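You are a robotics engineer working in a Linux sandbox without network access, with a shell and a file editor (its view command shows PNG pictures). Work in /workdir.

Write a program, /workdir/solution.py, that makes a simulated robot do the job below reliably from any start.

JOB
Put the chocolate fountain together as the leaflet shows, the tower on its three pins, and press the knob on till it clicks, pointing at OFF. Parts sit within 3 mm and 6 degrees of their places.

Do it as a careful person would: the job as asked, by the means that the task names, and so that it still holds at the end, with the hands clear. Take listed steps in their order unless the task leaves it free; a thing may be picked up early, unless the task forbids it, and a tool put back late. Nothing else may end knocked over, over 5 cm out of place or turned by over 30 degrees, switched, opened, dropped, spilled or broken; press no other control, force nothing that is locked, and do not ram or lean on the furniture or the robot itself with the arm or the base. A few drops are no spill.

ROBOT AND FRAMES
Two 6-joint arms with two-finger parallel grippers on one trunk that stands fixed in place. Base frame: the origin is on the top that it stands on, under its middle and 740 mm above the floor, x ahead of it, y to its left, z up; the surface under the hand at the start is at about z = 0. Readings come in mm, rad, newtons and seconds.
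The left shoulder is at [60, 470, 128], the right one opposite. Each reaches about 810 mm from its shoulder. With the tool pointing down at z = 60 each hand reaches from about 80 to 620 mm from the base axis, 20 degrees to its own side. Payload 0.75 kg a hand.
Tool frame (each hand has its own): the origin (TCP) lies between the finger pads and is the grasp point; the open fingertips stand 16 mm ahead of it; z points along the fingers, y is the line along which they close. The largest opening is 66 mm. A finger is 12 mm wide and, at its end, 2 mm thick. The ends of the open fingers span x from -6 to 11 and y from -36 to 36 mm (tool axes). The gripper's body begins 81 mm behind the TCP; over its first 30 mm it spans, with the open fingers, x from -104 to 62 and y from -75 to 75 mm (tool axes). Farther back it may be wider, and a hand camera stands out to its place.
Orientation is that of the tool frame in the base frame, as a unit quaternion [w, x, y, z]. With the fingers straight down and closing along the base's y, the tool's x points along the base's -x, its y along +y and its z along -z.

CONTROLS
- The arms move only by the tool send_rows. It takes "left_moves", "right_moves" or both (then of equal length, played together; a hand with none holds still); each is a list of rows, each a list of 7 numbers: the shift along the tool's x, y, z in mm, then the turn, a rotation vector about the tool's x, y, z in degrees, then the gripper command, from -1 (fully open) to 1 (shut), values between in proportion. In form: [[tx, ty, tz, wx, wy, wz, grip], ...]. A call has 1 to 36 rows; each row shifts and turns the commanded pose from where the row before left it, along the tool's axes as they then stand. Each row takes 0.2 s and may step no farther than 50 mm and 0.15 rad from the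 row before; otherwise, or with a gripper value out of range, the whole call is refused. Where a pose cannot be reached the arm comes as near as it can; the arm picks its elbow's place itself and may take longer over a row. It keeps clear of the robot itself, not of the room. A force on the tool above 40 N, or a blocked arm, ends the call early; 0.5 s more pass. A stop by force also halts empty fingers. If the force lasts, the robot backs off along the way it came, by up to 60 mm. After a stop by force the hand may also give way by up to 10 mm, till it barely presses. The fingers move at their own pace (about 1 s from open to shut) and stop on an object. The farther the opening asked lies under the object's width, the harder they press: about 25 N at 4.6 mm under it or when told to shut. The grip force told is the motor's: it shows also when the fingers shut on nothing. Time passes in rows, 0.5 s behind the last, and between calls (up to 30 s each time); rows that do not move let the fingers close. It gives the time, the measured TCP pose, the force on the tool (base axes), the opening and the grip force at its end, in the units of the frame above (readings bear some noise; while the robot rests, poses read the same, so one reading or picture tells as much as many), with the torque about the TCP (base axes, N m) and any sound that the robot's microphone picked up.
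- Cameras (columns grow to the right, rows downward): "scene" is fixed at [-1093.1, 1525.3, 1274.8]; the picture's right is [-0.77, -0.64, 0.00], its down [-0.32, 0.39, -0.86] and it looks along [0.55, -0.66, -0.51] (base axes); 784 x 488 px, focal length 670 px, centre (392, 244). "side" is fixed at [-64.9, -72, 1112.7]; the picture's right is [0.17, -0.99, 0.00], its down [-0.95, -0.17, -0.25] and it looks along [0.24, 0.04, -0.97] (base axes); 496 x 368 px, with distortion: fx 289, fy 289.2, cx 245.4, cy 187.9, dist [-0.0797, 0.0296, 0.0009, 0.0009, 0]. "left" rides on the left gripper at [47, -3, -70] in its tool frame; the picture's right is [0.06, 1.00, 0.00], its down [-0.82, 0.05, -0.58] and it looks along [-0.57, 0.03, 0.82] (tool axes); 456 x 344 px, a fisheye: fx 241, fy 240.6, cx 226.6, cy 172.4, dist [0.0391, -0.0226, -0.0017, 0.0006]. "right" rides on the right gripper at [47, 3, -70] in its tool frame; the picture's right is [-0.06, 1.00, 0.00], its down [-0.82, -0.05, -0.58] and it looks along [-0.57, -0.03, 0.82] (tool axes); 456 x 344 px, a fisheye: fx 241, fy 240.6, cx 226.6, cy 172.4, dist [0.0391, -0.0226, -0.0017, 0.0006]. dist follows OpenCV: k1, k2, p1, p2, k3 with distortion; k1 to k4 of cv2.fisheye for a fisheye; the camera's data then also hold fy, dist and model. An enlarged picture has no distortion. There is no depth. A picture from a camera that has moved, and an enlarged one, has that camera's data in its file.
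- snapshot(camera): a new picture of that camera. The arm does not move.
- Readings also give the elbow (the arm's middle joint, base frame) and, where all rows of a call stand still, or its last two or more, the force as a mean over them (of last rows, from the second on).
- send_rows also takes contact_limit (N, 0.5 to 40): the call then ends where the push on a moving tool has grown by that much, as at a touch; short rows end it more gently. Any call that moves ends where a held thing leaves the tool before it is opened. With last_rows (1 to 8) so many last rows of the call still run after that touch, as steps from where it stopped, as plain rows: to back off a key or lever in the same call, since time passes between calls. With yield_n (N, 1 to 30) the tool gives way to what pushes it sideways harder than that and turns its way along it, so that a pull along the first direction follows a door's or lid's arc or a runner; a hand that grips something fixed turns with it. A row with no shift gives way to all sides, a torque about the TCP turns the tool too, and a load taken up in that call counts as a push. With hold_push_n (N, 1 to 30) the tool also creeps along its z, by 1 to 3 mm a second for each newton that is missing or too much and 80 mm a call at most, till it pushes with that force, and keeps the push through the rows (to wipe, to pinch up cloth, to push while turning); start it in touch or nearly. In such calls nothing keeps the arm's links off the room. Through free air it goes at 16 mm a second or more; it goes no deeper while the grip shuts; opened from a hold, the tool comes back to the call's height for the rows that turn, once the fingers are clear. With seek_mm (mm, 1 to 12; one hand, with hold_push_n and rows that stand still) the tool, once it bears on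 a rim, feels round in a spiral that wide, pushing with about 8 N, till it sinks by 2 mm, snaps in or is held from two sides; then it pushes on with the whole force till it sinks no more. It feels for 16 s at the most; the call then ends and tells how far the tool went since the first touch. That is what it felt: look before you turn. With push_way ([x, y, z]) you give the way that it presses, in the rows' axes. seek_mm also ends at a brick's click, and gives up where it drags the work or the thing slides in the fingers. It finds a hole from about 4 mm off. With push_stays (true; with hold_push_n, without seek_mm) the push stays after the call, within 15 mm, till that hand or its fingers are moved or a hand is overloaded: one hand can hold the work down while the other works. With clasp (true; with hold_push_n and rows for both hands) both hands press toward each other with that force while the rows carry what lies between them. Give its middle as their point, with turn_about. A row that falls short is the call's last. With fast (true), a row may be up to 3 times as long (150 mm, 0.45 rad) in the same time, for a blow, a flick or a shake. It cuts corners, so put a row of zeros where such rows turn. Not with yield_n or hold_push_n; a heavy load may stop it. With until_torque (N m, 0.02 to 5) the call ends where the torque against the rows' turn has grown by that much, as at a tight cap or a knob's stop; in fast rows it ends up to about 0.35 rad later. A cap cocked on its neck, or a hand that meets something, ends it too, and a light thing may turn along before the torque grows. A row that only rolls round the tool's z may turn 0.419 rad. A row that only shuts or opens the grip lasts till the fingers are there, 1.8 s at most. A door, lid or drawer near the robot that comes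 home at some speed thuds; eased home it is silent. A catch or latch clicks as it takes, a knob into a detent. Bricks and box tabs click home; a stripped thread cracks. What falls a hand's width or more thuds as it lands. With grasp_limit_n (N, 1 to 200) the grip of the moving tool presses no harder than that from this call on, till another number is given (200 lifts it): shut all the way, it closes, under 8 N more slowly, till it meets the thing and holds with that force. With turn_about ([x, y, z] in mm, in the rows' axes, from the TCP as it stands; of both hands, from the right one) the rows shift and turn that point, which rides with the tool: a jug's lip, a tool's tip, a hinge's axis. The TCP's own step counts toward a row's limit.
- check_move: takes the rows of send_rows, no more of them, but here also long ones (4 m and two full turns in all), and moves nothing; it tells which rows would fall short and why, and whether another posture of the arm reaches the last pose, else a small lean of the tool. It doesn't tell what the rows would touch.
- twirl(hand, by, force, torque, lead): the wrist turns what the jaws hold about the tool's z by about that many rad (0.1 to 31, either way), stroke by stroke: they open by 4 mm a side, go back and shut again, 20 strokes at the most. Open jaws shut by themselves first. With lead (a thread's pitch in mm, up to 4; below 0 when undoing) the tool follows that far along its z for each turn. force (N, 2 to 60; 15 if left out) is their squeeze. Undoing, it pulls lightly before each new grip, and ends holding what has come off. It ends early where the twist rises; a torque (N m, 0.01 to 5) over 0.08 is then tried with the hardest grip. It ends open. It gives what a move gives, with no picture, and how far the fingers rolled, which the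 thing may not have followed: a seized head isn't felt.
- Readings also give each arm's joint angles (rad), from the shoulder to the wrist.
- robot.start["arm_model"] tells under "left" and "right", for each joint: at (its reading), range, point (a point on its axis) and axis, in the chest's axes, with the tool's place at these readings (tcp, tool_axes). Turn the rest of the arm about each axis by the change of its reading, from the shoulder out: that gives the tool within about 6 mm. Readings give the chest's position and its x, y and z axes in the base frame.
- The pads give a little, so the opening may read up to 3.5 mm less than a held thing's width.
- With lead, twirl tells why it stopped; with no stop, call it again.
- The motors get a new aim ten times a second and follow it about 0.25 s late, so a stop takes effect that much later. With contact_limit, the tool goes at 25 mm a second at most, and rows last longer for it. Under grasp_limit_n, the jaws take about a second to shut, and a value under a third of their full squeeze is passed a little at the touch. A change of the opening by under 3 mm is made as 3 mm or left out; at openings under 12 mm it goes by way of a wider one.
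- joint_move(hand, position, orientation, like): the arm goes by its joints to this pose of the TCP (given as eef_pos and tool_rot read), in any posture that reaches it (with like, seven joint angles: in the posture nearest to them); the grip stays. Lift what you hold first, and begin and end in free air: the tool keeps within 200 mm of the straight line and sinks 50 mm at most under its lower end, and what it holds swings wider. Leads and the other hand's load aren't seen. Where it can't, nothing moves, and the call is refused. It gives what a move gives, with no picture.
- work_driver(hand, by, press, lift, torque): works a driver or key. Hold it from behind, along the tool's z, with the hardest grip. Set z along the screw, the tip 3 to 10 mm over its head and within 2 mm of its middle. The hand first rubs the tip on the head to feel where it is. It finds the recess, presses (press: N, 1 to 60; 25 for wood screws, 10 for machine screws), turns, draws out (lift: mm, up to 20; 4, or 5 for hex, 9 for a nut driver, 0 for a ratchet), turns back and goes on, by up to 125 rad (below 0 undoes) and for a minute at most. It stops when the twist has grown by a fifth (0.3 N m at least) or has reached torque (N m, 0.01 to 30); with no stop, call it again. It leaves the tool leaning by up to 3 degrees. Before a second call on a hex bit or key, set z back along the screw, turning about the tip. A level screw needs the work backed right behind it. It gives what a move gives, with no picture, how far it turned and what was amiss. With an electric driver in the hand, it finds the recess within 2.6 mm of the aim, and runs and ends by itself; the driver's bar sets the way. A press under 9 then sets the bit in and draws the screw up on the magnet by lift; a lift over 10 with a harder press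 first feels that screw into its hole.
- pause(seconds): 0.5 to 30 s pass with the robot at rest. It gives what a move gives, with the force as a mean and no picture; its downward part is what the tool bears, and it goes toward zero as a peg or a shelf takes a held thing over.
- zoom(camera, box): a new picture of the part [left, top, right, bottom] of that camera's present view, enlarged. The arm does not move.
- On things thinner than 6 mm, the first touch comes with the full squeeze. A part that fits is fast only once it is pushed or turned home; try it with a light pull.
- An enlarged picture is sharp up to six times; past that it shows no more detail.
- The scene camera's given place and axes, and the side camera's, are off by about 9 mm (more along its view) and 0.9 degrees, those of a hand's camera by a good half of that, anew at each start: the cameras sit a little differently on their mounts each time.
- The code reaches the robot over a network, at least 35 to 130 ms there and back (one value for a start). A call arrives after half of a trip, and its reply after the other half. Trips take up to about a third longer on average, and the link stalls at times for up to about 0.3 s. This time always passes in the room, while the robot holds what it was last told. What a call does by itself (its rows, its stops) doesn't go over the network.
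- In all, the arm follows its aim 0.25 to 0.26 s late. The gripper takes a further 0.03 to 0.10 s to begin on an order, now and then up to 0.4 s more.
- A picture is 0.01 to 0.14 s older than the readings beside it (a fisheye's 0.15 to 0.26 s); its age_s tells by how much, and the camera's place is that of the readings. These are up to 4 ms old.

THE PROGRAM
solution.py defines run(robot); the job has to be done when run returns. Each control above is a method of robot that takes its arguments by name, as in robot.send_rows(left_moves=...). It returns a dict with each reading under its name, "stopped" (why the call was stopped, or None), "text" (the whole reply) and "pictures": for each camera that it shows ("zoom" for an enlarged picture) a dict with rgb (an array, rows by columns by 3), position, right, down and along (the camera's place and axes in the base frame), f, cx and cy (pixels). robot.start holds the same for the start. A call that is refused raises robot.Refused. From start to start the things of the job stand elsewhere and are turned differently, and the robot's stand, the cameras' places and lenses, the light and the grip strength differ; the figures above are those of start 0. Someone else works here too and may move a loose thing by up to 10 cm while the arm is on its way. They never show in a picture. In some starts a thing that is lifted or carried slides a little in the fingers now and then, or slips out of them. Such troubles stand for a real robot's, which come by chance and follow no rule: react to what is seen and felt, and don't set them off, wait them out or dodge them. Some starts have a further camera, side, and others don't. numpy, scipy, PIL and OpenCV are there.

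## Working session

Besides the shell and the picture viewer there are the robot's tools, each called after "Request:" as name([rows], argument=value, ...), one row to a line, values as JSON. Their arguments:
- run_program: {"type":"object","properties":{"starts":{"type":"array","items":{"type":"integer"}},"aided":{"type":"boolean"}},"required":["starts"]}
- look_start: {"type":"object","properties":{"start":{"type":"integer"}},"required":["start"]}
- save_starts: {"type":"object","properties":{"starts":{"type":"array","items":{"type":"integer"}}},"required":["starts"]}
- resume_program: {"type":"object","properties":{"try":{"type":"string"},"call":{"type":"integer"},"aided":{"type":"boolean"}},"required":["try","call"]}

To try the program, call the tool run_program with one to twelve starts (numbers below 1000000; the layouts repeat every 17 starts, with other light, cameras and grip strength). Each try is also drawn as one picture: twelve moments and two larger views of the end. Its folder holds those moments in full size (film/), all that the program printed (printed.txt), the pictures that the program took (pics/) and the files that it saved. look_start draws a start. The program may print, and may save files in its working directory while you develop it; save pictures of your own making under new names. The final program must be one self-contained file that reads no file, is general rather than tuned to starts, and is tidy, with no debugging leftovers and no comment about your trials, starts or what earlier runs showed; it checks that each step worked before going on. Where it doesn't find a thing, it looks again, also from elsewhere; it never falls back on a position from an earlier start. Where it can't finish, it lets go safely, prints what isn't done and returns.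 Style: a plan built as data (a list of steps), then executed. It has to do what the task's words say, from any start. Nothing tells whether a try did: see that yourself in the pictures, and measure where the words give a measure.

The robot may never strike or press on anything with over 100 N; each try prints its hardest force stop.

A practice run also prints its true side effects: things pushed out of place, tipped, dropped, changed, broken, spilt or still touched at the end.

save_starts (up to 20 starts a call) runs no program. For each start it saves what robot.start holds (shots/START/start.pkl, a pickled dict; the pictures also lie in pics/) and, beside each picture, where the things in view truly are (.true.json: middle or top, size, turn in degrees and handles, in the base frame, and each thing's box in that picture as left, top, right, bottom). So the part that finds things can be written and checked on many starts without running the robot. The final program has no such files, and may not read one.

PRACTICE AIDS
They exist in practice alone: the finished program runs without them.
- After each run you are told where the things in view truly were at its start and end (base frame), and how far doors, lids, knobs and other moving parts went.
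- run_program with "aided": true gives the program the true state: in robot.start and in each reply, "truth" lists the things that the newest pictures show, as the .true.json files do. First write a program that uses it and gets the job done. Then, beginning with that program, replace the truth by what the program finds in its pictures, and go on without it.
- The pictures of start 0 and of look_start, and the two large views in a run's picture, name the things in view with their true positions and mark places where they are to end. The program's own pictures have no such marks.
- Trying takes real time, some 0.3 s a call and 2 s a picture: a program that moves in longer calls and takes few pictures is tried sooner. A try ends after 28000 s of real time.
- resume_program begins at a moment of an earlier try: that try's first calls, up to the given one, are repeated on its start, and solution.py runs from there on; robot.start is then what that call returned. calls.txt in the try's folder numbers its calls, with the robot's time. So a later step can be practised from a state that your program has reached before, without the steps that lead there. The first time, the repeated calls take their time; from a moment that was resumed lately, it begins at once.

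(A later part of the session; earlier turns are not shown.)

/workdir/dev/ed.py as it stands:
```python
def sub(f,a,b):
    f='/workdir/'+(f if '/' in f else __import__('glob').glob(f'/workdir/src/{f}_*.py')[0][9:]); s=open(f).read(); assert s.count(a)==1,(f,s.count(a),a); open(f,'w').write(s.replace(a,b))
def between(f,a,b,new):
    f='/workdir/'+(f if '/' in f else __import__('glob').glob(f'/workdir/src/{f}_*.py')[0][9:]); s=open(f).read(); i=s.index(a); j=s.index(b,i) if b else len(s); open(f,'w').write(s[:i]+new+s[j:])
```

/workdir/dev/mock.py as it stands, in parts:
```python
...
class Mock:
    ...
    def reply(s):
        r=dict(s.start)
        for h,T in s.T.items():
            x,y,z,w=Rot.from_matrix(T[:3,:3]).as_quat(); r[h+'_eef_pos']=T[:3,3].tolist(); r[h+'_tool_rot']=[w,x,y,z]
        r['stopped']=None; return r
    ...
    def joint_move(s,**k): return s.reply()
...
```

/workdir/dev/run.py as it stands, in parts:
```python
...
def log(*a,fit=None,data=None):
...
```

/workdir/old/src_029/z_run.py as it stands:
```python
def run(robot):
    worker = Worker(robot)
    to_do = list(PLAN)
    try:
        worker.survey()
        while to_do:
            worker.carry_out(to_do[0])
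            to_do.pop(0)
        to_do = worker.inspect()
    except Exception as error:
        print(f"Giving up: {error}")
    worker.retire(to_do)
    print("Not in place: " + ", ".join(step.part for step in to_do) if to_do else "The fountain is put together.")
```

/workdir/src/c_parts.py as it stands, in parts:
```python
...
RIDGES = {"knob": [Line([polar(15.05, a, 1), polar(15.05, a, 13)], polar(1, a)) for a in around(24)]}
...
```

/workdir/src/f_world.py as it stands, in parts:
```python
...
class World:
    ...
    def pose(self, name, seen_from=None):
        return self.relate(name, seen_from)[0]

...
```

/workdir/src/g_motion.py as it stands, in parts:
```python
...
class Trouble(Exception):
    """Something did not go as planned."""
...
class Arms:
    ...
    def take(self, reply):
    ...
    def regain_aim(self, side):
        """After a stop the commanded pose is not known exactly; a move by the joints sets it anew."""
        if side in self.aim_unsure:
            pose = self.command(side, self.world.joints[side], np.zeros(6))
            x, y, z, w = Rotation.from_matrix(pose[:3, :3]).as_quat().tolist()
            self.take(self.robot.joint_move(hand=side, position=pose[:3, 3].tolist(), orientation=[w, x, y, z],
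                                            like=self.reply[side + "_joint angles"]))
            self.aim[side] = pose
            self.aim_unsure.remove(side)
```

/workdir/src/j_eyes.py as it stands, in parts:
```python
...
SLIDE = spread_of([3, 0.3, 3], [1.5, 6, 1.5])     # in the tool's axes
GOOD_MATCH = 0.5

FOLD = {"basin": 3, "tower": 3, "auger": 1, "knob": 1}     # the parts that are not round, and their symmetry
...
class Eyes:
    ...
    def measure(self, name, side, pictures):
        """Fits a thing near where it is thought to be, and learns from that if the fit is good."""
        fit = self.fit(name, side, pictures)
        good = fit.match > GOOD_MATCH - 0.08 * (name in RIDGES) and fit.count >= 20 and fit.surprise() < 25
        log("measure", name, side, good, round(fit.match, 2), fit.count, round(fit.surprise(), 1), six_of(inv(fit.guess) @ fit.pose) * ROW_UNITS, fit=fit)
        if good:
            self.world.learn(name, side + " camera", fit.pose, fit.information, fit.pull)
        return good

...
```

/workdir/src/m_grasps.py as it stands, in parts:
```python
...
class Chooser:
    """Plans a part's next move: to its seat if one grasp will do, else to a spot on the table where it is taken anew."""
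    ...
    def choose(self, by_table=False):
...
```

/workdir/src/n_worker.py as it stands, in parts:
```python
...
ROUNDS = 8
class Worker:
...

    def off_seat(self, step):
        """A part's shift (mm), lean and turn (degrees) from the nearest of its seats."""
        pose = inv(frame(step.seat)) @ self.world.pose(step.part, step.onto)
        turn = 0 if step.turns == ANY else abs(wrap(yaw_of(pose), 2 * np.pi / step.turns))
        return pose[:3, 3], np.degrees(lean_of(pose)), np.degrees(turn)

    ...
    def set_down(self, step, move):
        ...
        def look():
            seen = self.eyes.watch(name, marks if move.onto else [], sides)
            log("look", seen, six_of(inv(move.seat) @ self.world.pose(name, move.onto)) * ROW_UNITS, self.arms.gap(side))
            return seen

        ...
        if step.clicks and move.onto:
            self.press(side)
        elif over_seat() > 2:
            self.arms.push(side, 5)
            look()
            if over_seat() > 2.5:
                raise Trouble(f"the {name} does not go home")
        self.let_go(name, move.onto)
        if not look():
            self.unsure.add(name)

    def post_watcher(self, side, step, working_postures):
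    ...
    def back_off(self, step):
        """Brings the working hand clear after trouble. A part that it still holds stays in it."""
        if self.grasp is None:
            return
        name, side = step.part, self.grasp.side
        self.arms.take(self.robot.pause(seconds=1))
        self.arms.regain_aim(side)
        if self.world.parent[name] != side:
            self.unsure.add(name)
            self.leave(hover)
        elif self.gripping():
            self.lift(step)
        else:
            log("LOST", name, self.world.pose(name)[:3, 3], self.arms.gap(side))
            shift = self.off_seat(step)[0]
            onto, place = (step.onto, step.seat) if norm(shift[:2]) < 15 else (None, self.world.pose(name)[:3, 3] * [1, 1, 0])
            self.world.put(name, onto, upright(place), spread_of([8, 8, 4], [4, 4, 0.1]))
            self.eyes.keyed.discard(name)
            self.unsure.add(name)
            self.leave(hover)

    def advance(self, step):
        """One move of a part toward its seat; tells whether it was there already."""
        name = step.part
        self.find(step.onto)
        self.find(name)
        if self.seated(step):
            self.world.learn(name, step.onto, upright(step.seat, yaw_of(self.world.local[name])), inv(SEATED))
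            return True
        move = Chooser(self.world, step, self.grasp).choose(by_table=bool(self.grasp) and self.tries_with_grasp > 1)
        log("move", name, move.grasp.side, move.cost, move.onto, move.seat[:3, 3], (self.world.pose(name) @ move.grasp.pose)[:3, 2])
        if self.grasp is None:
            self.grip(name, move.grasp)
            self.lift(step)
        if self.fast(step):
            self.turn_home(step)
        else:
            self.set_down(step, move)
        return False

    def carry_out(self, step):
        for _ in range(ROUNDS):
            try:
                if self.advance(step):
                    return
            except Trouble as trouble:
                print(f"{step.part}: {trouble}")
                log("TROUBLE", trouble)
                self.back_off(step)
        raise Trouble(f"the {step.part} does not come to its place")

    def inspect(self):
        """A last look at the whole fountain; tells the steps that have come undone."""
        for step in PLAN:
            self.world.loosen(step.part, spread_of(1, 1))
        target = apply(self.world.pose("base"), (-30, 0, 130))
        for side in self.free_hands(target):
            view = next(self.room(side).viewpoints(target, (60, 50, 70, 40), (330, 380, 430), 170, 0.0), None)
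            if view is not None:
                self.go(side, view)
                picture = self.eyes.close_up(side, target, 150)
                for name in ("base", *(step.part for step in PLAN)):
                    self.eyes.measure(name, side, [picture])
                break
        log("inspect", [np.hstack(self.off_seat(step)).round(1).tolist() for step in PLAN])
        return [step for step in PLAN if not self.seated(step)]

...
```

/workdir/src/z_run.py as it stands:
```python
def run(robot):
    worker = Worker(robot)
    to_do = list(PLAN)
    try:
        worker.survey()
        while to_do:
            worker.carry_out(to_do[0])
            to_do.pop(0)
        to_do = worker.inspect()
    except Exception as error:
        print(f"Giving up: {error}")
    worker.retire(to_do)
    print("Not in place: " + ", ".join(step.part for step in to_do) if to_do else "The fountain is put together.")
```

```bash
cd /workdir/dev; python - <<'E'
from ed import *
sub('j','GOOD_MATCH = 0.5','GOOD_MATCH = 0.43')
sub('j','GOOD_MATCH - 0.08 * (name in RIDGES)','GOOD_MATCH')
sub('g','''            self.take(self.robot.joint_move(hand=side, position=pose[:3, 3].tolist(), orientation=[w, x, y, z],
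                                            like=self.reply[side + "_joint angles"]))
            self.aim[side] = pose
''','''            with suppress(self.robot.Refused):
                self.take(self.robot.joint_move(hand=side, position=pose[:3, 3].tolist(), orientation=[w, x, y, z],
                                                like=self.reply[side + "_joint angles"]))
                self.aim[side] = pose
''')
between('n','    def carry_out','    def inspect','''    def carry_out(self, step):
        troubled = False
        for _ in range(ROUNDS):
            try:
                if troubled:
                    self.back_off(step)
                    troubled = False
                if self.advance(step):
                    return
            except (Trouble, self.robot.Refused) as trouble:
                print(f"{step.part}: {trouble}")
                log("TROUBLE", trouble)
                troubled = True
        raise Trouble(f"the {step.part} does not come to its place")

''')
sub('n','''        if not look():
            self.unsure.add(name)
''','''        if not look() or (name in FOLD and not move.onto):
            self.forget(name)
''')
sub('n','''            self.eyes.keyed.discard(name)
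            self.unsure.add(name)
''','''            self.forget(name)
''')
sub('n','''    def off_seat(self''','''    def forget(self, name):
        """Has a part looked at anew, its turn included."""
        self.unsure.add(name)
        self.eyes.keyed.discard(name)

    def off_seat(self''')
E
grep -n "keyed\|unsure" ../src/*.py | grep -v aim_unsure | cut -c1-170
```

```text
../src/j_eyes.py:27:        self.keyed = {"base", "leaflet"}    # the things whose turn about their axis is known
../src/j_eyes.py:33:        return SHAPES[name] + RIDGES.get(name, []) if name in self.keyed else SHAPES[name][:1]
../src/j_eyes.py:112:        if name not in FOLD or name in self.keyed:
../src/j_eyes.py:133:        self.keyed.add(name)
../src/j_eyes.py:179:        self.keyed -= {name} - {"base", "leaflet"}
../src/n_worker.py:22:        self.unsure = {"base", *FOLD}       # the parts that need a close look before they are used
../src/n_worker.py:77:                    self.unsure.discard(name)
../src/n_worker.py:95:        if name in self.unsure and not self.examine(name):
../src/n_worker.py:100:        self.unsure.add(name)
../src/n_worker.py:101:        self.eyes.keyed.discard(name)
../src/n_worker.py:119:            self.unsure.add(name)
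../src/n_worker.py:205:            self.unsure.add(move.onto)
../src/n_worker.py:251:        self.unsure.add(name)
../src/n_worker.py:276:            self.unsure.add(name)
```

```bash
cd /workdir/dev; python - <<'E'
from ed import *
sub('n','''        if not look() or (name in FOLD and not move.onto):
            self.forget(name)
''','''        if not look():
            self.unsure.add(name)
''')
sub('n','''        move = Chooser(self.world, step, self.grasp).choose(by_table=bool(self.grasp) and self.tries_with_grasp > 1)
''','''        stuck = bool(self.grasp) and self.tries_with_grasp > 1
        move = Chooser(self.world, step, self.grasp).choose(by_table=stuck)
''')
sub('n','''            self.set_down(step, move)
        return False
''','''            self.set_down(step, move)
        if stuck and not move.onto:
            self.forget(name)
        return False
''')
E
cd ..; cat build.py; sed -n 1,30p src/a_geometry.py; python build.py
```

```text
"""python build.py [last=8] [state file to resume from]   |   python build.py final"""
import glob,sys,re,pickle
parts=[open(f).read().strip('\n') for f in sorted(glob.glob('/workdir/src/[a-y]_*.py'))]
a=sys.argv[1:]
if a[:1]==['final']:
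    text='\n\n\n'.join(parts+[open('/workdir/src/z_run.py').read().strip('\n')])+'\n'
    text=re.sub(r'^ *log\(.*\n','',text,flags=re.M)
else:
    res=a[1] if len(a)>1 else None
    if res: res='/workdir/'+res; print('resume at call',pickle.load(open(res,'rb'))['n'])
    text='\n\n\n'.join(parts+[f'LAST={int(a[0]) if a else 8}; RESUME={res!r}',open('/workdir/dev/run.py').read(),open('/workdir/dev/over.py').read()])
open('/workdir/solution.py','w').write(text)
from collections import namedtuple
from contextlib import suppress
from itertools import islice, product

import cv2
import numpy as np
from scipy.linalg import block_diag
from scipy.sparse.csgraph import dijkstra
from scipy.spatial import ConvexHull
from scipy.spatial.distance import cdist
from scipy.spatial.transform import Rotation

# ----------------------------------------------------------------------------------------------
# Poses: 4 x 4 matrices, millimetres and radians
# ----------------------------------------------------------------------------------------------

UP = np.array([0.0, 0.0, 1.0])
norm = np.linalg.norm
inv = np.linalg.inv
rad = np.radians


def rot(vector):
    return cv2.Rodrigues(np.asarray(vector, float).reshape(3))[0]


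def rotvec(matrix):
    return Rotation.from_matrix(matrix[:3, :3]).as_rotvec()
```

Request:
run_program(starts=[309,310,312,313,314,315,316,320])

```text
start 309: the program ran to its end; ended at 919 s after 420 calls; force stops 0; side effects: none; picture: runs/030_start309/film.png
truly, at the start (base frame, mm): fountain basin middle [191.0, 312.0, 17.0], turned 172.0 degrees; fountain auger middle [356.0, 250.0, 92.0], turned -70.0 degrees; fountain tower middle [448.0, 374.0, 83.0], turned 73.0 degrees; large fountain tier middle [144.0, -57.0, 19.0], turned 173.0 degrees; middle fountain tier middle [289.0, -104.0, 17.0], turned -77.0 degrees; small fountain tier middle [-6.0, -144.0, 15.0], turned 162.0 degrees; fountain crown middle [116.0, -331.0, 14.0], turned 98.0 degrees; fountain knob middle [47.0, 212.0, 9.0], turned 50.0 degrees; auger stand middle [356.0, 250.0, 13.0], turned -70.0 degrees; leaflet middle [514.0, -267.0, 133.0], turned -87.0 degrees; fountain base middle [223.0, 100.0, 45.0], turned -90.0 degrees
truly, at the end (base frame, mm): fountain basin middle [261.0, 100.0, 79.0], turned 150.0 degrees; fountain auger middle [260.0, 100.0, 152.0], turned -87.0 degrees; fountain tower middle [261.0, 100.0, 157.0], turned 30.0 degrees; large fountain tier middle [261.0, 101.0, 131.0], turned 123.0 degrees; middle fountain tier middle [261.0, 100.0, 171.0], turned -90.0 degrees; small fountain tier middle [261.0, 100.0, 207.0], turned 88.0 degrees; fountain crown middle [261.0, 100.0, 242.0], turned -12.0 degrees; fountain knob middle [148.0, 100.0, 39.0], turned -91.0 degrees; leaflet middle [514.0, -267.0, 133.0], turned -87.0 degrees
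middle tier: the middle tier is not where it was
knob: the left arm cannot reach along its line

start 310: the program ran to its end; ended at 1097 s after 504 calls; force stops 0; side effects: none; picture: runs/030_start310/film.png
truly, at the start (base frame, mm): fountain basin middle [281.0, 432.0, 17.0], turned -32.0 degrees; fountain auger middle [577.0, 205.0, 92.0], turned -92.0 degrees; fountain tower middle [674.0, 425.0, 83.0], turned -24.0 degrees; large fountain tier middle [305.0, -65.0, 19.0], turned -7.0 degrees; middle fountain tier middle [456.0, -13.0, 17.0], turned 86.0 degrees; small fountain tier middle [343.0, -207.0, 15.0], turned 37.0 degrees; fountain crown middle [492.0, -182.0, 14.0], turned -151.0 degrees; fountain knob middle [579.0, 322.0, 9.0], turned 177.0 degrees; fountain base middle [373.0, 150.0, 45.0], turned -90.0 degrees; auger stand middle [577.0, 205.0, 13.0], turned -92.0 degrees; leaflet middle [662.0, -108.0, 133.0], turned -87.0 degrees
truly, at the end (base frame, mm): fountain basin middle [410.0, 149.0, 79.0], turned -90.0 degrees; fountain auger middle [410.0, 150.0, 152.0], turned -90.0 degrees; fountain tower middle [409.0, 149.0, 157.0], turned -90.0 degrees; large fountain tier middle [410.0, 149.0, 131.0], turned 23.0 degrees; middle fountain tier middle [409.0, 149.0, 171.0], turned 56.0 degrees; small fountain tier middle [409.0, 149.0, 207.0], turned 43.0 degrees; fountain crown middle [409.0, 149.0, 242.0], turned -112.0 degrees; fountain knob middle [298.0, 150.0, 39.0], turned -90.0 degrees
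tower: the tower does not go down
tower: the tower does not go down
middle tier: the middle tier is not where it was

start 312: the program ran to its end; ended at 769 s after 377 calls; force stops 0; side effects: none; picture: runs/030_start312/film.png
truly, at the start (base frame, mm): fountain basin middle [287.0, 464.0, 17.0], turned 5.0 degrees; fountain auger middle [557.0, 157.0, 92.0], turned -53.0 degrees; fountain tower middle [606.0, 478.0, 83.0], turned 3.0 degrees; large fountain tier middle [362.0, -17.0, 19.0], turned -8.0 degrees; middle fountain tier middle [499.0, -98.0, 17.0], turned -89.0 degrees; small fountain tier middle [229.0, -178.0, 15.0], turned -9.0 degrees; fountain crown middle [401.0, -240.0, 14.0], turned 54.0 degrees; fountain knob middle [196.0, 254.0, 9.0], turned -53.0 degrees; fountain base middle [373.0, 150.0, 45.0], turned -90.0 degrees; auger stand middle [557.0, 157.0, 13.0], turned -53.0 degrees; leaflet middle [669.0, -150.0, 133.0], turned -90.0 degrees
truly, at the end (base frame, mm): fountain basin middle [411.0, 150.0, 79.0], turned 30.0 degrees; fountain auger middle [410.0, 150.0, 152.0], turned -90.0 degrees; fountain tower middle [410.0, 150.0, 157.0], turned -91.0 degrees; large fountain tier middle [411.0, 150.0, 131.0], turned -60.0 degrees; middle fountain tier middle [410.0, 149.0, 171.0], turned -101.0 degrees; small fountain tier middle [411.0, 149.0, 207.0], turned 29.0 degrees; fountain crown middle [411.0, 150.0, 242.0], turned 122.0 degrees; fountain knob middle [298.0, 150.0, 39.0], turned -90.0 degrees
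basin: the basin is not where it was

start 313: the program ran to its end; ended at 808 s after 402 calls; force stops 0; side effects: none; picture: runs/030_start313/film.png
truly, at the start (base frame, mm): fountain basin middle [259.0, 402.0, 17.0], turned 9.0 degrees; fountain auger middle [557.0, 247.0, 92.0], turned -76.0 degrees; fountain tower middle [539.0, 370.0, 83.0], turned -85.0 degrees; large fountain tier middle [237.0, -37.0, 19.0], turned 141.0 degrees; middle fountain tier middle [440.0, -71.0, 17.0], turned 82.0 degrees; small fountain tier middle [336.0, -231.0, 15.0], turned 155.0 degrees; fountain crown middle [447.0, -257.0, 14.0], turned 2.0 degrees; fountain knob middle [161.0, 219.0, 9.0], turned 3.0 degrees; fountain base middle [373.0, 150.0, 45.0], turned -90.0 degrees; leaflet middle [636.0, -62.0, 133.0], turned -91.0 degrees; auger stand middle [557.0, 247.0, 13.0], turned -76.0 degrees
truly, at the end (base frame, mm): fountain basin middle [411.0, 150.0, 79.0], turned 31.0 degrees; fountain auger middle [410.0, 150.0, 152.0], turned -90.0 degrees; fountain tower middle [410.0, 150.0, 157.0], turned -88.0 degrees; large fountain tier middle [410.0, 150.0, 131.0], turned -168.0 degrees; middle fountain tier middle [410.0, 150.0, 171.0], turned 84.0 degrees; small fountain tier middle [411.0, 150.0, 207.0], turned -173.0 degrees; fountain crown middle [411.0, 150.0, 242.0], turned 61.0 degrees; fountain knob middle [298.0, 150.0, 39.0], turned -90.0 degrees
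basin: the left arm stopped short: stopped in row 14 (left hand): the held thing left the tool; the commanded pose is now the measured one

start 314: the program ran to its end; ended at 183 s after 58 calls; force stops 0; side effects: none; picture: runs/030_start314/film.png
truly, at the start (base frame, mm): fountain basin middle [297.0, 272.0, 17.0], turned -6.0 degrees; fountain auger middle [454.0, 179.0, 92.0], turned -90.0 degrees; fountain tower middle [584.0, 180.0, 83.0], turned -122.0 degrees; large fountain tier middle [246.0, -159.0, 19.0], turned -12.0 degrees; middle fountain tier middle [395.0, -212.0, 17.0], turned -98.0 degrees; small fountain tier middle [136.0, -335.0, 15.0], turned 138.0 degrees; fountain crown middle [451.0, -333.0, 14.0], turned -25.0 degrees; fountain knob middle [108.0, 145.0, 9.0], turned -96.0 degrees; fountain base middle [323.0, 0.0, 45.0], turned -90.0 degrees; auger stand middle [454.0, 179.0, 13.0], turned -90.0 degrees; leaflet middle [622.0, -271.0, 133.0], turned -94.0 degrees
truly, at the end (base frame, mm): fountain basin middle [297.0, 272.0, 17.0], turned -6.0 degrees; fountain auger middle [454.0, 179.0, 92.0], turned -90.0 degrees; fountain tower middle [584.0, 180.0, 83.0], turned -122.0 degrees; large fountain tier middle [246.0, -159.0, 19.0], turned -12.0 degrees; middle fountain tier middle [395.0, -212.0, 17.0], turned -98.0 degrees; small fountain tier middle [136.0, -335.0, 15.0], turned 138.0 degrees; fountain crown middle [451.0, -333.0, 14.0], turned -25.0 degrees; fountain knob middle [108.0, 145.0, 9.0], turned -96.0 degrees
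<run_path>.Trouble: the crown is not to be found
NOT DONE ['basin', 'auger', 'tower', 'large tier', 'middle tier', 'small tier', 'crown', 'knob']

start 315: the program ran to its end; ended at 836 s after 406 calls; force stops 0; side effects: none; picture: runs/030_start315/film.png
truly, at the start (base frame, mm): fountain basin middle [277.0, 436.0, 17.0], turned -90.0 degrees; fountain auger middle [479.0, 297.0, 92.0], turned -91.0 degrees; fountain tower middle [617.0, 357.0, 83.0], turned -11.0 degrees; large fountain tier middle [160.0, -4.0, 19.0], turned 15.0 degrees; middle fountain tier middle [459.0, 0.0, 17.0], turned 11.0 degrees; small fountain tier middle [321.0, -219.0, 15.0], turned 133.0 degrees; fountain crown middle [494.0, -153.0, 14.0], turned 164.0 degrees; fountain knob middle [176.0, 237.0, 9.0], turned 101.0 degrees; fountain base middle [373.0, 150.0, 45.0], turned -90.0 degrees; auger stand middle [479.0, 297.0, 13.0], turned -91.0 degrees; leaflet middle [673.0, -138.0, 133.0], turned -93.0 degrees
truly, at the end (base frame, mm): fountain basin middle [410.0, 150.0, 79.0], turned -90.0 degrees; fountain auger middle [410.0, 150.0, 152.0], turned -90.0 degrees; fountain tower middle [410.0, 150.0, 157.0], turned -90.0 degrees; large fountain tier middle [410.0, 150.0, 131.0], turned 74.0 degrees; middle fountain tier middle [410.0, 150.0, 171.0], turned -50.0 degrees; small fountain tier middle [410.0, 151.0, 207.0], turned 132.0 degrees; fountain crown middle [411.0, 150.0, 242.0], turned -155.0 degrees; fountain knob middle [298.0, 150.0, 39.0], turned -90.0 degrees
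basin: the left arm stopped short: stopped in row 17 (left hand): the held thing left the tool; the commanded pose is now the measured one
basin: the basin is not where it was

start 316: the program ran to its end; ended at 1550 s after 572 calls; force stops 0; side effects: none; picture: runs/030_start316/film.png
truly, at the start (base frame, mm): fountain basin middle [253.0, 362.0, 17.0], turned -90.0 degrees; fountain auger middle [427.0, 292.0, 92.0], turned -80.0 degrees; fountain tower middle [426.0, 461.0, 83.0], turned -135.0 degrees; large fountain tier middle [173.0, -22.0, 19.0], turned 25.0 degrees; middle fountain tier middle [478.0, 127.0, 17.0], turned -11.0 degrees; small fountain tier middle [152.0, -226.0, 15.0], turned -14.0 degrees; fountain crown middle [286.0, -219.0, 14.0], turned 146.0 degrees; fountain knob middle [124.0, 320.0, 9.0], turned 69.0 degrees; leaflet middle [572.0, -200.0, 133.0], turned -87.0 degrees; auger stand middle [427.0, 292.0, 13.0], turned -80.0 degrees; fountain base middle [273.0, 150.0, 45.0], turned -90.0 degrees
truly, at the end (base frame, mm): fountain basin middle [310.0, 150.0, 79.0], turned -90.0 degrees; fountain auger middle [310.0, 150.0, 152.0], turned -90.0 degrees; fountain tower middle [310.0, 149.0, 157.0], turned 149.0 degrees; large fountain tier middle [311.0, 149.0, 131.0], turned 54.0 degrees; middle fountain tier middle [310.0, 149.0, 171.0], turned 19.0 degrees; small fountain tier middle [310.0, 150.0, 207.0], turned -85.0 degrees; fountain crown middle [627.0, -40.0, 17.0], turned 41.0 degrees; fountain knob middle [124.0, 320.0, 9.0], turned 69.0 degrees
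crown: the crown and the tower are not seen together
crown: the crown is not to be found
crown: the crown is not to be found
crown: the crown is not to be found
crown: the crown is not to be found
crown: the crown is not to be found
crown: the left arm stopped short: left hand out of reach, approached as far as the arm can
crown: the left arm stopped short: left hand out of reach, approached as far as the arm can
<run_path>.Trouble: the crown does not come to its place
NOT DONE ['crown', 'knob']

start 320: the program ran to its end; ended at 764 s after 375 calls; force stops 0; side effects: none; picture: runs/030_start320/film.png
truly, at the start (base frame, mm): fountain basin middle [361.0, 516.0, 17.0], turned -109.0 degrees; fountain auger middle [547.0, 203.0, 92.0], turned -72.0 degrees; fountain tower middle [379.0, 312.0, 83.0], turned -9.0 degrees; large fountain tier middle [130.0, 76.0, 19.0], turned -92.0 degrees; middle fountain tier middle [470.0, -84.0, 17.0], turned 83.0 degrees; small fountain tier middle [191.0, -173.0, 15.0], turned 48.0 degrees; fountain crown middle [474.0, -211.0, 14.0], turned 14.0 degrees; fountain knob middle [231.0, 180.0, 9.0], turned -179.0 degrees; fountain base middle [373.0, 150.0, 45.0], turned -90.0 degrees; auger stand middle [547.0, 203.0, 13.0], turned -72.0 degrees; leaflet middle [665.0, -156.0, 133.0], turned -91.0 degrees
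truly, at the end (base frame, mm): fountain basin middle [410.0, 150.0, 79.0], turned -89.0 degrees; fountain auger middle [410.0, 150.0, 152.0], turned -90.0 degrees; fountain tower middle [410.0, 149.0, 157.0], turned 31.0 degrees; large fountain tier middle [410.0, 149.0, 131.0], turned -12.0 degrees; middle fountain tier middle [410.0, 149.0, 171.0], turned 85.0 degrees; small fountain tier middle [410.0, 149.0, 207.0], turned 114.0 degrees; fountain crown middle [410.0, 149.0, 242.0], turned 55.0 degrees; fountain knob middle [298.0, 150.0, 39.0], turned -105.0 degrees
```

```bash
cd /workdir; grep "spot\|missing\|measure crown" runs/030_start314/log.txt | cut -c1-120 | head -50; echo; sed -n '/STATE 7/,$p' runs/030_start320/log.txt | cut -c1-170 | grep -v "calm"
```

```text
22 spot basin 0.69 [275.42 264.52   0.  ]
22 spot tower 0.70 [572.81 172.27   0.  ]
22 spot base 0.64 [355.8   -1.51   0.  ]
22 spot leaflet 0.88 [ 524. -270.    0.]
22 spot large tier 0.82 [ 241.22 -161.05    0.  ]
22 spot middle tier 0.88 [ 391.08 -214.34    0.  ]
22 spot small tier 0.68 [ 130.03 -336.11    0.  ]
22 spot crown 0.40 [ 449.69 -336.01    0.  ]
22 spot auger 0.92 [450.75 176.13  12.  ]
22 spot knob 0.59 [105.5 145.9   0. ]
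22 missing ['crown']
24 spot crown 0.40 [ 449.64 -336.04    0.  ]
24 . measure crown right True 0.75 58 0.10 [-2.57 -1.3  -0.23  0.01  0.01 -0.01]
24 . measure crown right True 0.70 51 0.30 [ 1.1   0.92  0.35 -0.01 -0.01  0.  ]
24 . measure crown right True 0.82 64 0.10 [ 0.59  0.43 -0.02  0.03  0.04  0.03]
24 measure crown right False 0.00 0 0.00 [ 0.  0.  0.  0.  0. -0.]
24 measure crown left False 0.00 0 0.00 [-0.  0.  0.  0.  0. -0.]
24 measure crown left False 0.00 0 0.00 [0. 0. 0. 0. 0. 0.]
24 measure crown left False 0.00 0 0.00 [ 0.  0.  0. -0. -0. -0.]
24 measure crown left False 0.00 0 0.00 [ 0.  0.  0.  0. -0. -0.]
24 measure crown left False 0.00 0 0.00 [ 0.  0.  0.  0. -0.  0.]
26 spot crown 0.13 [ 438.23 -334.95    0.  ]
28 spot crown 0.13 [ 438.23 -334.95    0.  ]
31 spot crown 0.19 [-78.87 446.86   0.  ]
33 spot crown 0.19 [-78.87 446.86   0.  ]
35 spot crown 0.19 [-78.87 446.86   0.  ]
37 spot crown 0.19 [-78.87 446.86   0.  ]
40 spot crown 0.19 [-78.87 446.86   0.  ]
42 spot crown 0.19 [-78.87 446.86   0.  ]
44 spot crown 0.19 [-78.87 446.86   0.  ]
46 spot crown 0.19 [-78.87 446.86   0.  ]
48 spot crown 0.19 [-79.24 445.52   0.  ]
50 spot crown 0.19 [-80.3  444.41   0.  ]
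52 spot crown 0.19 [-80.3  444.41   0.  ]
54 spot crown 0.19 [-80.3  444.41   0.  ]
56 spot crown 0.17 [-80.81 443.99   0.  ]

334 STATE 7 t 660.70 cpu 47.53
338 . measure knob left True 0.62 178 1.20 [ 0.37  0.36 -0.85 -0.32 -0.1   0.02] #229
338 turn knob [0.08 0.14 0.   0.12 0.12 0.1  0.14 0.14 0.14 0.12 0.14 0.13 0.14 0.16 0.13 0.12 0.   0.   0.09 0.12 0.17 0.16 0.15 0.13 0.26 0.31 0.92 0.94 0.93 0.9  0.24 
338 . measure knob left True 0.69 338 1.40 [ 0.43  0.01 -0.83  0.01 -0.35  0.07] #231
338 move knob left 4.25 base [-112.1    0.    30.3] [ 0.01 -0.43 -0.91]
341 . measure knob left True 0.68 261 1.10 [ 0.78  0.26 -0.75  0.03 -0.25  0.06] #232
343 . measure knob left True 0.67 284 1.60 [ 1.08  0.21 -0.72 -0.05  0.01 -0.  ] #233
345 . measure knob left True 0.69 279 1.50 [ 0.79 -0.1  -0.08 -0.08  0.31 -0.03] #234
346 gap knob 28.00 28.60
348 . measure knob left True 0.64 254 0.60 [-0.26  0.28 -0.21  0.06  0.99 -0.52] #235
352 . measure knob left True 0.67 206 1.00 [-0.61  0.04  0.43  0.11  0.32  0.18] #236
352 . measure base left True 0.75 120 1.20 [ 0.69  0.45  1.08 -0.02 -0.26  0.02] #237
353 . measure base right True 0.90 87 0.90 [ 1.01  0.29  0.18  0.17 -0.09 -0.24] #238
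353 . measure knob right True 0.65 222 3.80 [-0.6   1.01  0.32 -0.62 -0.64  0.4 ] #239
353 look True [-25.62   0.05  48.69  -0.34   0.4    0.41] 28.00
355 . measure knob left True 0.61 198 3.10 [-0.36  0.22  0.01  0.39  0.19 -0.97] #240
355 . measure base left True 0.69 117 2.20 [ 0.17  0.42 -1.11 -0.22  0.    0.06] #241
356 . measure base right True 0.85 145 0.70 [ 0.14 -0.21  0.46  0.14 -0.19 -0.13] #242
356 . measure knob right True 0.63 205 3.10 [-0.39  0.48 -0.77 -0.24  0.13 -0.71] #243
356 look True [-0.33  0.54 14.61  0.34  0.43 -0.86] 27.10
357 at gate [-0.36  0.25 14.42 -0.1   0.06 -0.02]
360 . measure knob left True 0.63 199 0.70 [-0.2   0.04  0.15  0.13  0.32 -0.36] #244
360 . measure base left True 0.67 111 1.00 [ 0.43 -0.13 -0.48 -0.11 -0.11  0.03] #245
361 . measure base right True 0.89 173 1.00 [-0.27 -0.64  0.12  0.05  0.05 -0.18] #246
361 . measure knob right True 0.64 202 1.70 [-0.47  0.46 -0.53 -0.24 -0.16 -0.29] #247
361 look True [-0.36 -0.26  5.03 -0.03  0.18 -0.15] 27.10
364 . measure knob left True 0.61 199 0.60 [-0.13  0.05  0.12  0.26  0.39 -0.18] #248
364 . measure base left True 0.64 120 0.80 [ 0.31  0.01 -0.23 -0.2  -0.09  0.08] #249
365 . measure base right True 0.91 160 0.40 [-0.08 -0.4   0.17  0.    0.   -0.12] #250
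365 . measure knob right True 0.66 207 1.80 [-0.24  0.29 -0.73 -0.38 -0.07 -0.16] #251
365 look True [ 0.09 -0.4   0.74 -0.23  0.15  0.13] 27.10
366 REPLY send_rows {'heard': 'snap'}
369 . measure knob left True 0.63 250 0.90 [-0.33  0.36 -0.08 -0.16  2.01 -0.17] #252
369 . measure base left True 0.73 157 0.70 [ 0.12  0.36  0.68  0.02 -0.02  0.09] #253
370 . measure base right True 0.90 191 0.60 [-0.13 -0.41  0.3   0.06  0.   -0.13] #254
370 . measure knob right True 0.64 334 5.90 [ 0.14  0.18 -0.26 -0.88 -1.66  0.04] #255
370 look True [-0.35  0.09 -0.75 -0.96  0.75  0.12] 41.00
370 RESULT knob [-0.32  0.02 -0.53] 0.76 0.06
370 STATE 8 t 736.80 cpu 53.06
373 . measure base left True 0.82 116 1.40 [ 0.68 -1.11 -0.26 -0.3  -0.03  0.01] #256
373 . measure basin left True 0.81 236 4.70 [ 2.25 -1.84  2.17  0.55  0.85  0.31] #257
373 measure auger left False 0.00 0 0.00 [ 0.  0. -0.  0. -0. -0.] #258
373 . measure tower left True 0.68 51 0.80 [-0.68  0.99  0.72  0.03 -0.22  0.38] #259
373 . measure large tier left True 0.79 69 0.20 [ 0.48  0.3   0.12  0.01 -0.51 -0.01] #260
373 . measure middle tier left True 0.84 63 0.10 [ 0.45 -0.29 -0.06 -0.09 -0.29  0.02] #261
373 . measure small tier left True 0.67 97 0.00 [-0.22 -0.12 -0.31 -0.14  0.11  0.  ] #262
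373 . measure crown left True 0.72 126 0.90 [-1.62 -0.96 -0.89 -0.52 -0.34  0.03] #263
373 . measure knob left True 0.72 62 0.20 [ 0.3   0.01 -0.33 -0.38 -0.08 -0.3 ] #264
373 inspect [[0.1, 0.7, 0.6, 1.0, 0.3], [0.5, -0.1, 0.3, 0.4, 0.4], [-1.3, 0.4, 0.1, 0.3, 0.5], [0.0, 0.2, -0.1, 0.3, 0.0], [-0.7, -0.5, 0.1, 0.1, 0.0], [-0.6, -0.5, -0.0
```

```bash
cd /workdir; sed -n '/STATE 6/,$p' runs/030_start316/log.txt | cut -c1-170 | grep -v "False 0.00" | head -60
```

```text
265 STATE 6 t 518.70 cpu 40.18
265 move crown right 2.35 tower [  0.   0. 154.] [-0.49  0.59 -0.64]
269 . measure crown right True 0.60 446 5.20 [-0.58  0.85 -0.76  0.92  0.67  0.04] #198
271 . measure crown right True 0.56 421 0.80 [-0.58  0.28  0.29  0.15 -0.06 -0.01] #199
274 . measure crown right True 0.59 388 0.30 [-0.13  0.39  0.05  0.1   0.    0.01] #200
275 gap crown 54.50 58.00
277 . calm crown 0.61 0.61 0.02 [-0.14 -0.02  0.08 -0.11  0.06 -0.01]
277 . measure crown right True 0.61 363 0.00 [-0.14 -0.02  0.08 -0.11  0.06 -0.  ] #201
281 SLID crown 0.23 0.33 3.43 [-2.33  3.69  3.35  2.91 -1.41 -0.13]
281 measure crown right False 0.33 192 3.70 [-2.33  3.69  3.35  2.91 -1.41 -0.13] #202
281 . measure tower right True 0.83 21 0.10 [-0.13 -0.16 -0.21  0.04  0.03  0.  ] #203
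281 . measure small tier right True 0.88 63 0.10 [ 0.1   0.06  0.09  0.07  0.08 -0.  ] #204
282 . measure tower left True 0.80 62 1.00 [ 0.02 -1.05  0.81  0.04  0.01 -0.04] #205
282 . measure small tier left True 0.84 238 0.60 [ 0.27 -0.21  0.41 -0.02 -0.21 -0.01] #206
282 measure crown left False 0.39 390 29.60 [ 1.37  5.08  9.04  6.24 -8.99  0.09] #207
282 look False [-0.3  -0.52 20.33 -0.56 -0.08 -0.11] 50.20
282 TROUBLE the crown and the tower are not seen together
283 LOST crown [311.53 148.74 247.67] 50.20
285 REPLY send_rows {'heard': 'thud'}
289 . measure tower left True 0.66 47 0.10 [ 0.17 -0.22  0.19 -0.05  0.02  0.09] #208
291 measure crown left False 0.30 489 7.30 [ -8.99   7.89   4.21 -11.84   6.44   0.  ] #209
294 measure crown right False 0.20 432 14.00 [-14.75  -4.65 -15.16   6.81 -11.06  -0.01] #210
297 spot crown 0.26 [412.32 267.73   0.  ]
300 spot crown 0.26 [412.33 267.74   0.  ]
302 spot crown 0.26 [412.33 267.74   0.  ]
304 spot crown 0.26 [412.33 267.74   0.  ]
306 spot crown 0.26 [412.33 267.74   0.  ]
309 spot crown 0.27 [ -83.06 -433.77    0.  ]
312 spot crown 0.28 [417.8  267.41   0.  ]
314 spot crown 0.27 [ -83.06 -433.77    0.  ]
316 spot crown 0.27 [ -83.06 -433.77    0.  ]
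318 spot crown 0.27 [ -82.99 -433.66    0.  ]
321 spot crown 0.27 [ -82.99 -433.66    0.  ]
323 spot crown 0.27 [ -82.99 -433.66    0.  ]
325 spot crown 0.27 [ -82.99 -433.66    0.  ]
327 spot crown 0.27 [ -82.99 -433.66    0.  ]
330 spot crown 0.27 [ -82.99 -433.66    0.  ]
332 spot crown 0.27 [ -82.99 -433.66    0.  ]
334 spot crown 0.27 [ -82.99 -433.66    0.  ]
336 spot crown 0.28 [-85.08 433.42   0.  ]
336 TROUBLE the crown is not to be found
338 measure crown left False 0.26 496 11.90 [-17.42  28.36  -6.16   0.77  -8.33  -0.02] #211
341 measure crown right False 0.20 421 14.40 [-13.53  -3.42 -16.73   5.8  -10.54  -0.  ] #212
344 spot crown 0.25 [412.75 266.84   0.  ]
347 spot crown 0.25 [412.78 266.84   0.  ]
349 spot crown 0.25 [412.78 266.84   0.  ]
351 spot crown 0.25 [412.78 266.84   0.  ]
353 spot crown 0.25 [412.78 266.84   0.  ]
356 spot crown 0.27 [ -83.97 -434.21    0.  ]
359 spot crown 0.30 [419.52 268.17   0.  ]
361 spot crown 0.27 [ -83.97 -434.21    0.  ]
363 spot crown 0.27 [ -83.97 -434.21    0.  ]
365 spot crown 0.27 [ -83.82 -434.11    0.  ]
368 spot crown 0.27 [ -83.82 -434.11    0.  ]
370 spot crown 0.27 [ -83.82 -434.11    0.  ]
372 spot crown 0.27 [ -83.82 -434.11    0.  ]
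374 spot crown 0.27 [ -83.82 -434.11    0.  ]
377 spot crown 0.27 [ -83.82 -434.11    0.  ]
379 spot crown 0.27 [ -83.82 -434.11    0.  ]
381 spot crown 0.27 [ -83.82 -434.11    0.  ]
```

```bash
cd /workdir/dev; cat f.py; python f.py 030_start320 231 235 236 239 248 251 252 255 264; cp ../v/a.png ../v/b.png; python f.py 030_start316 200 201 202 207 208 209 210 211
```

```text
"""sheet of fit overlays: python dev/f.py RUN ids..."""
from common import *
d=glob.glob(f'/workdir/runs/{sys.argv[1]}*')[0]; ids=[]
for a in sys.argv[2:]: ids+=list(range(int(a.split('-')[0]),int(a.split('-')[-1])+1))
sheet([cv2.imread(f'{d}/fits/{k:03d}.jpg')[:,:,::-1] for k in ids],'a',4 if len(ids)>6 else 3)
```

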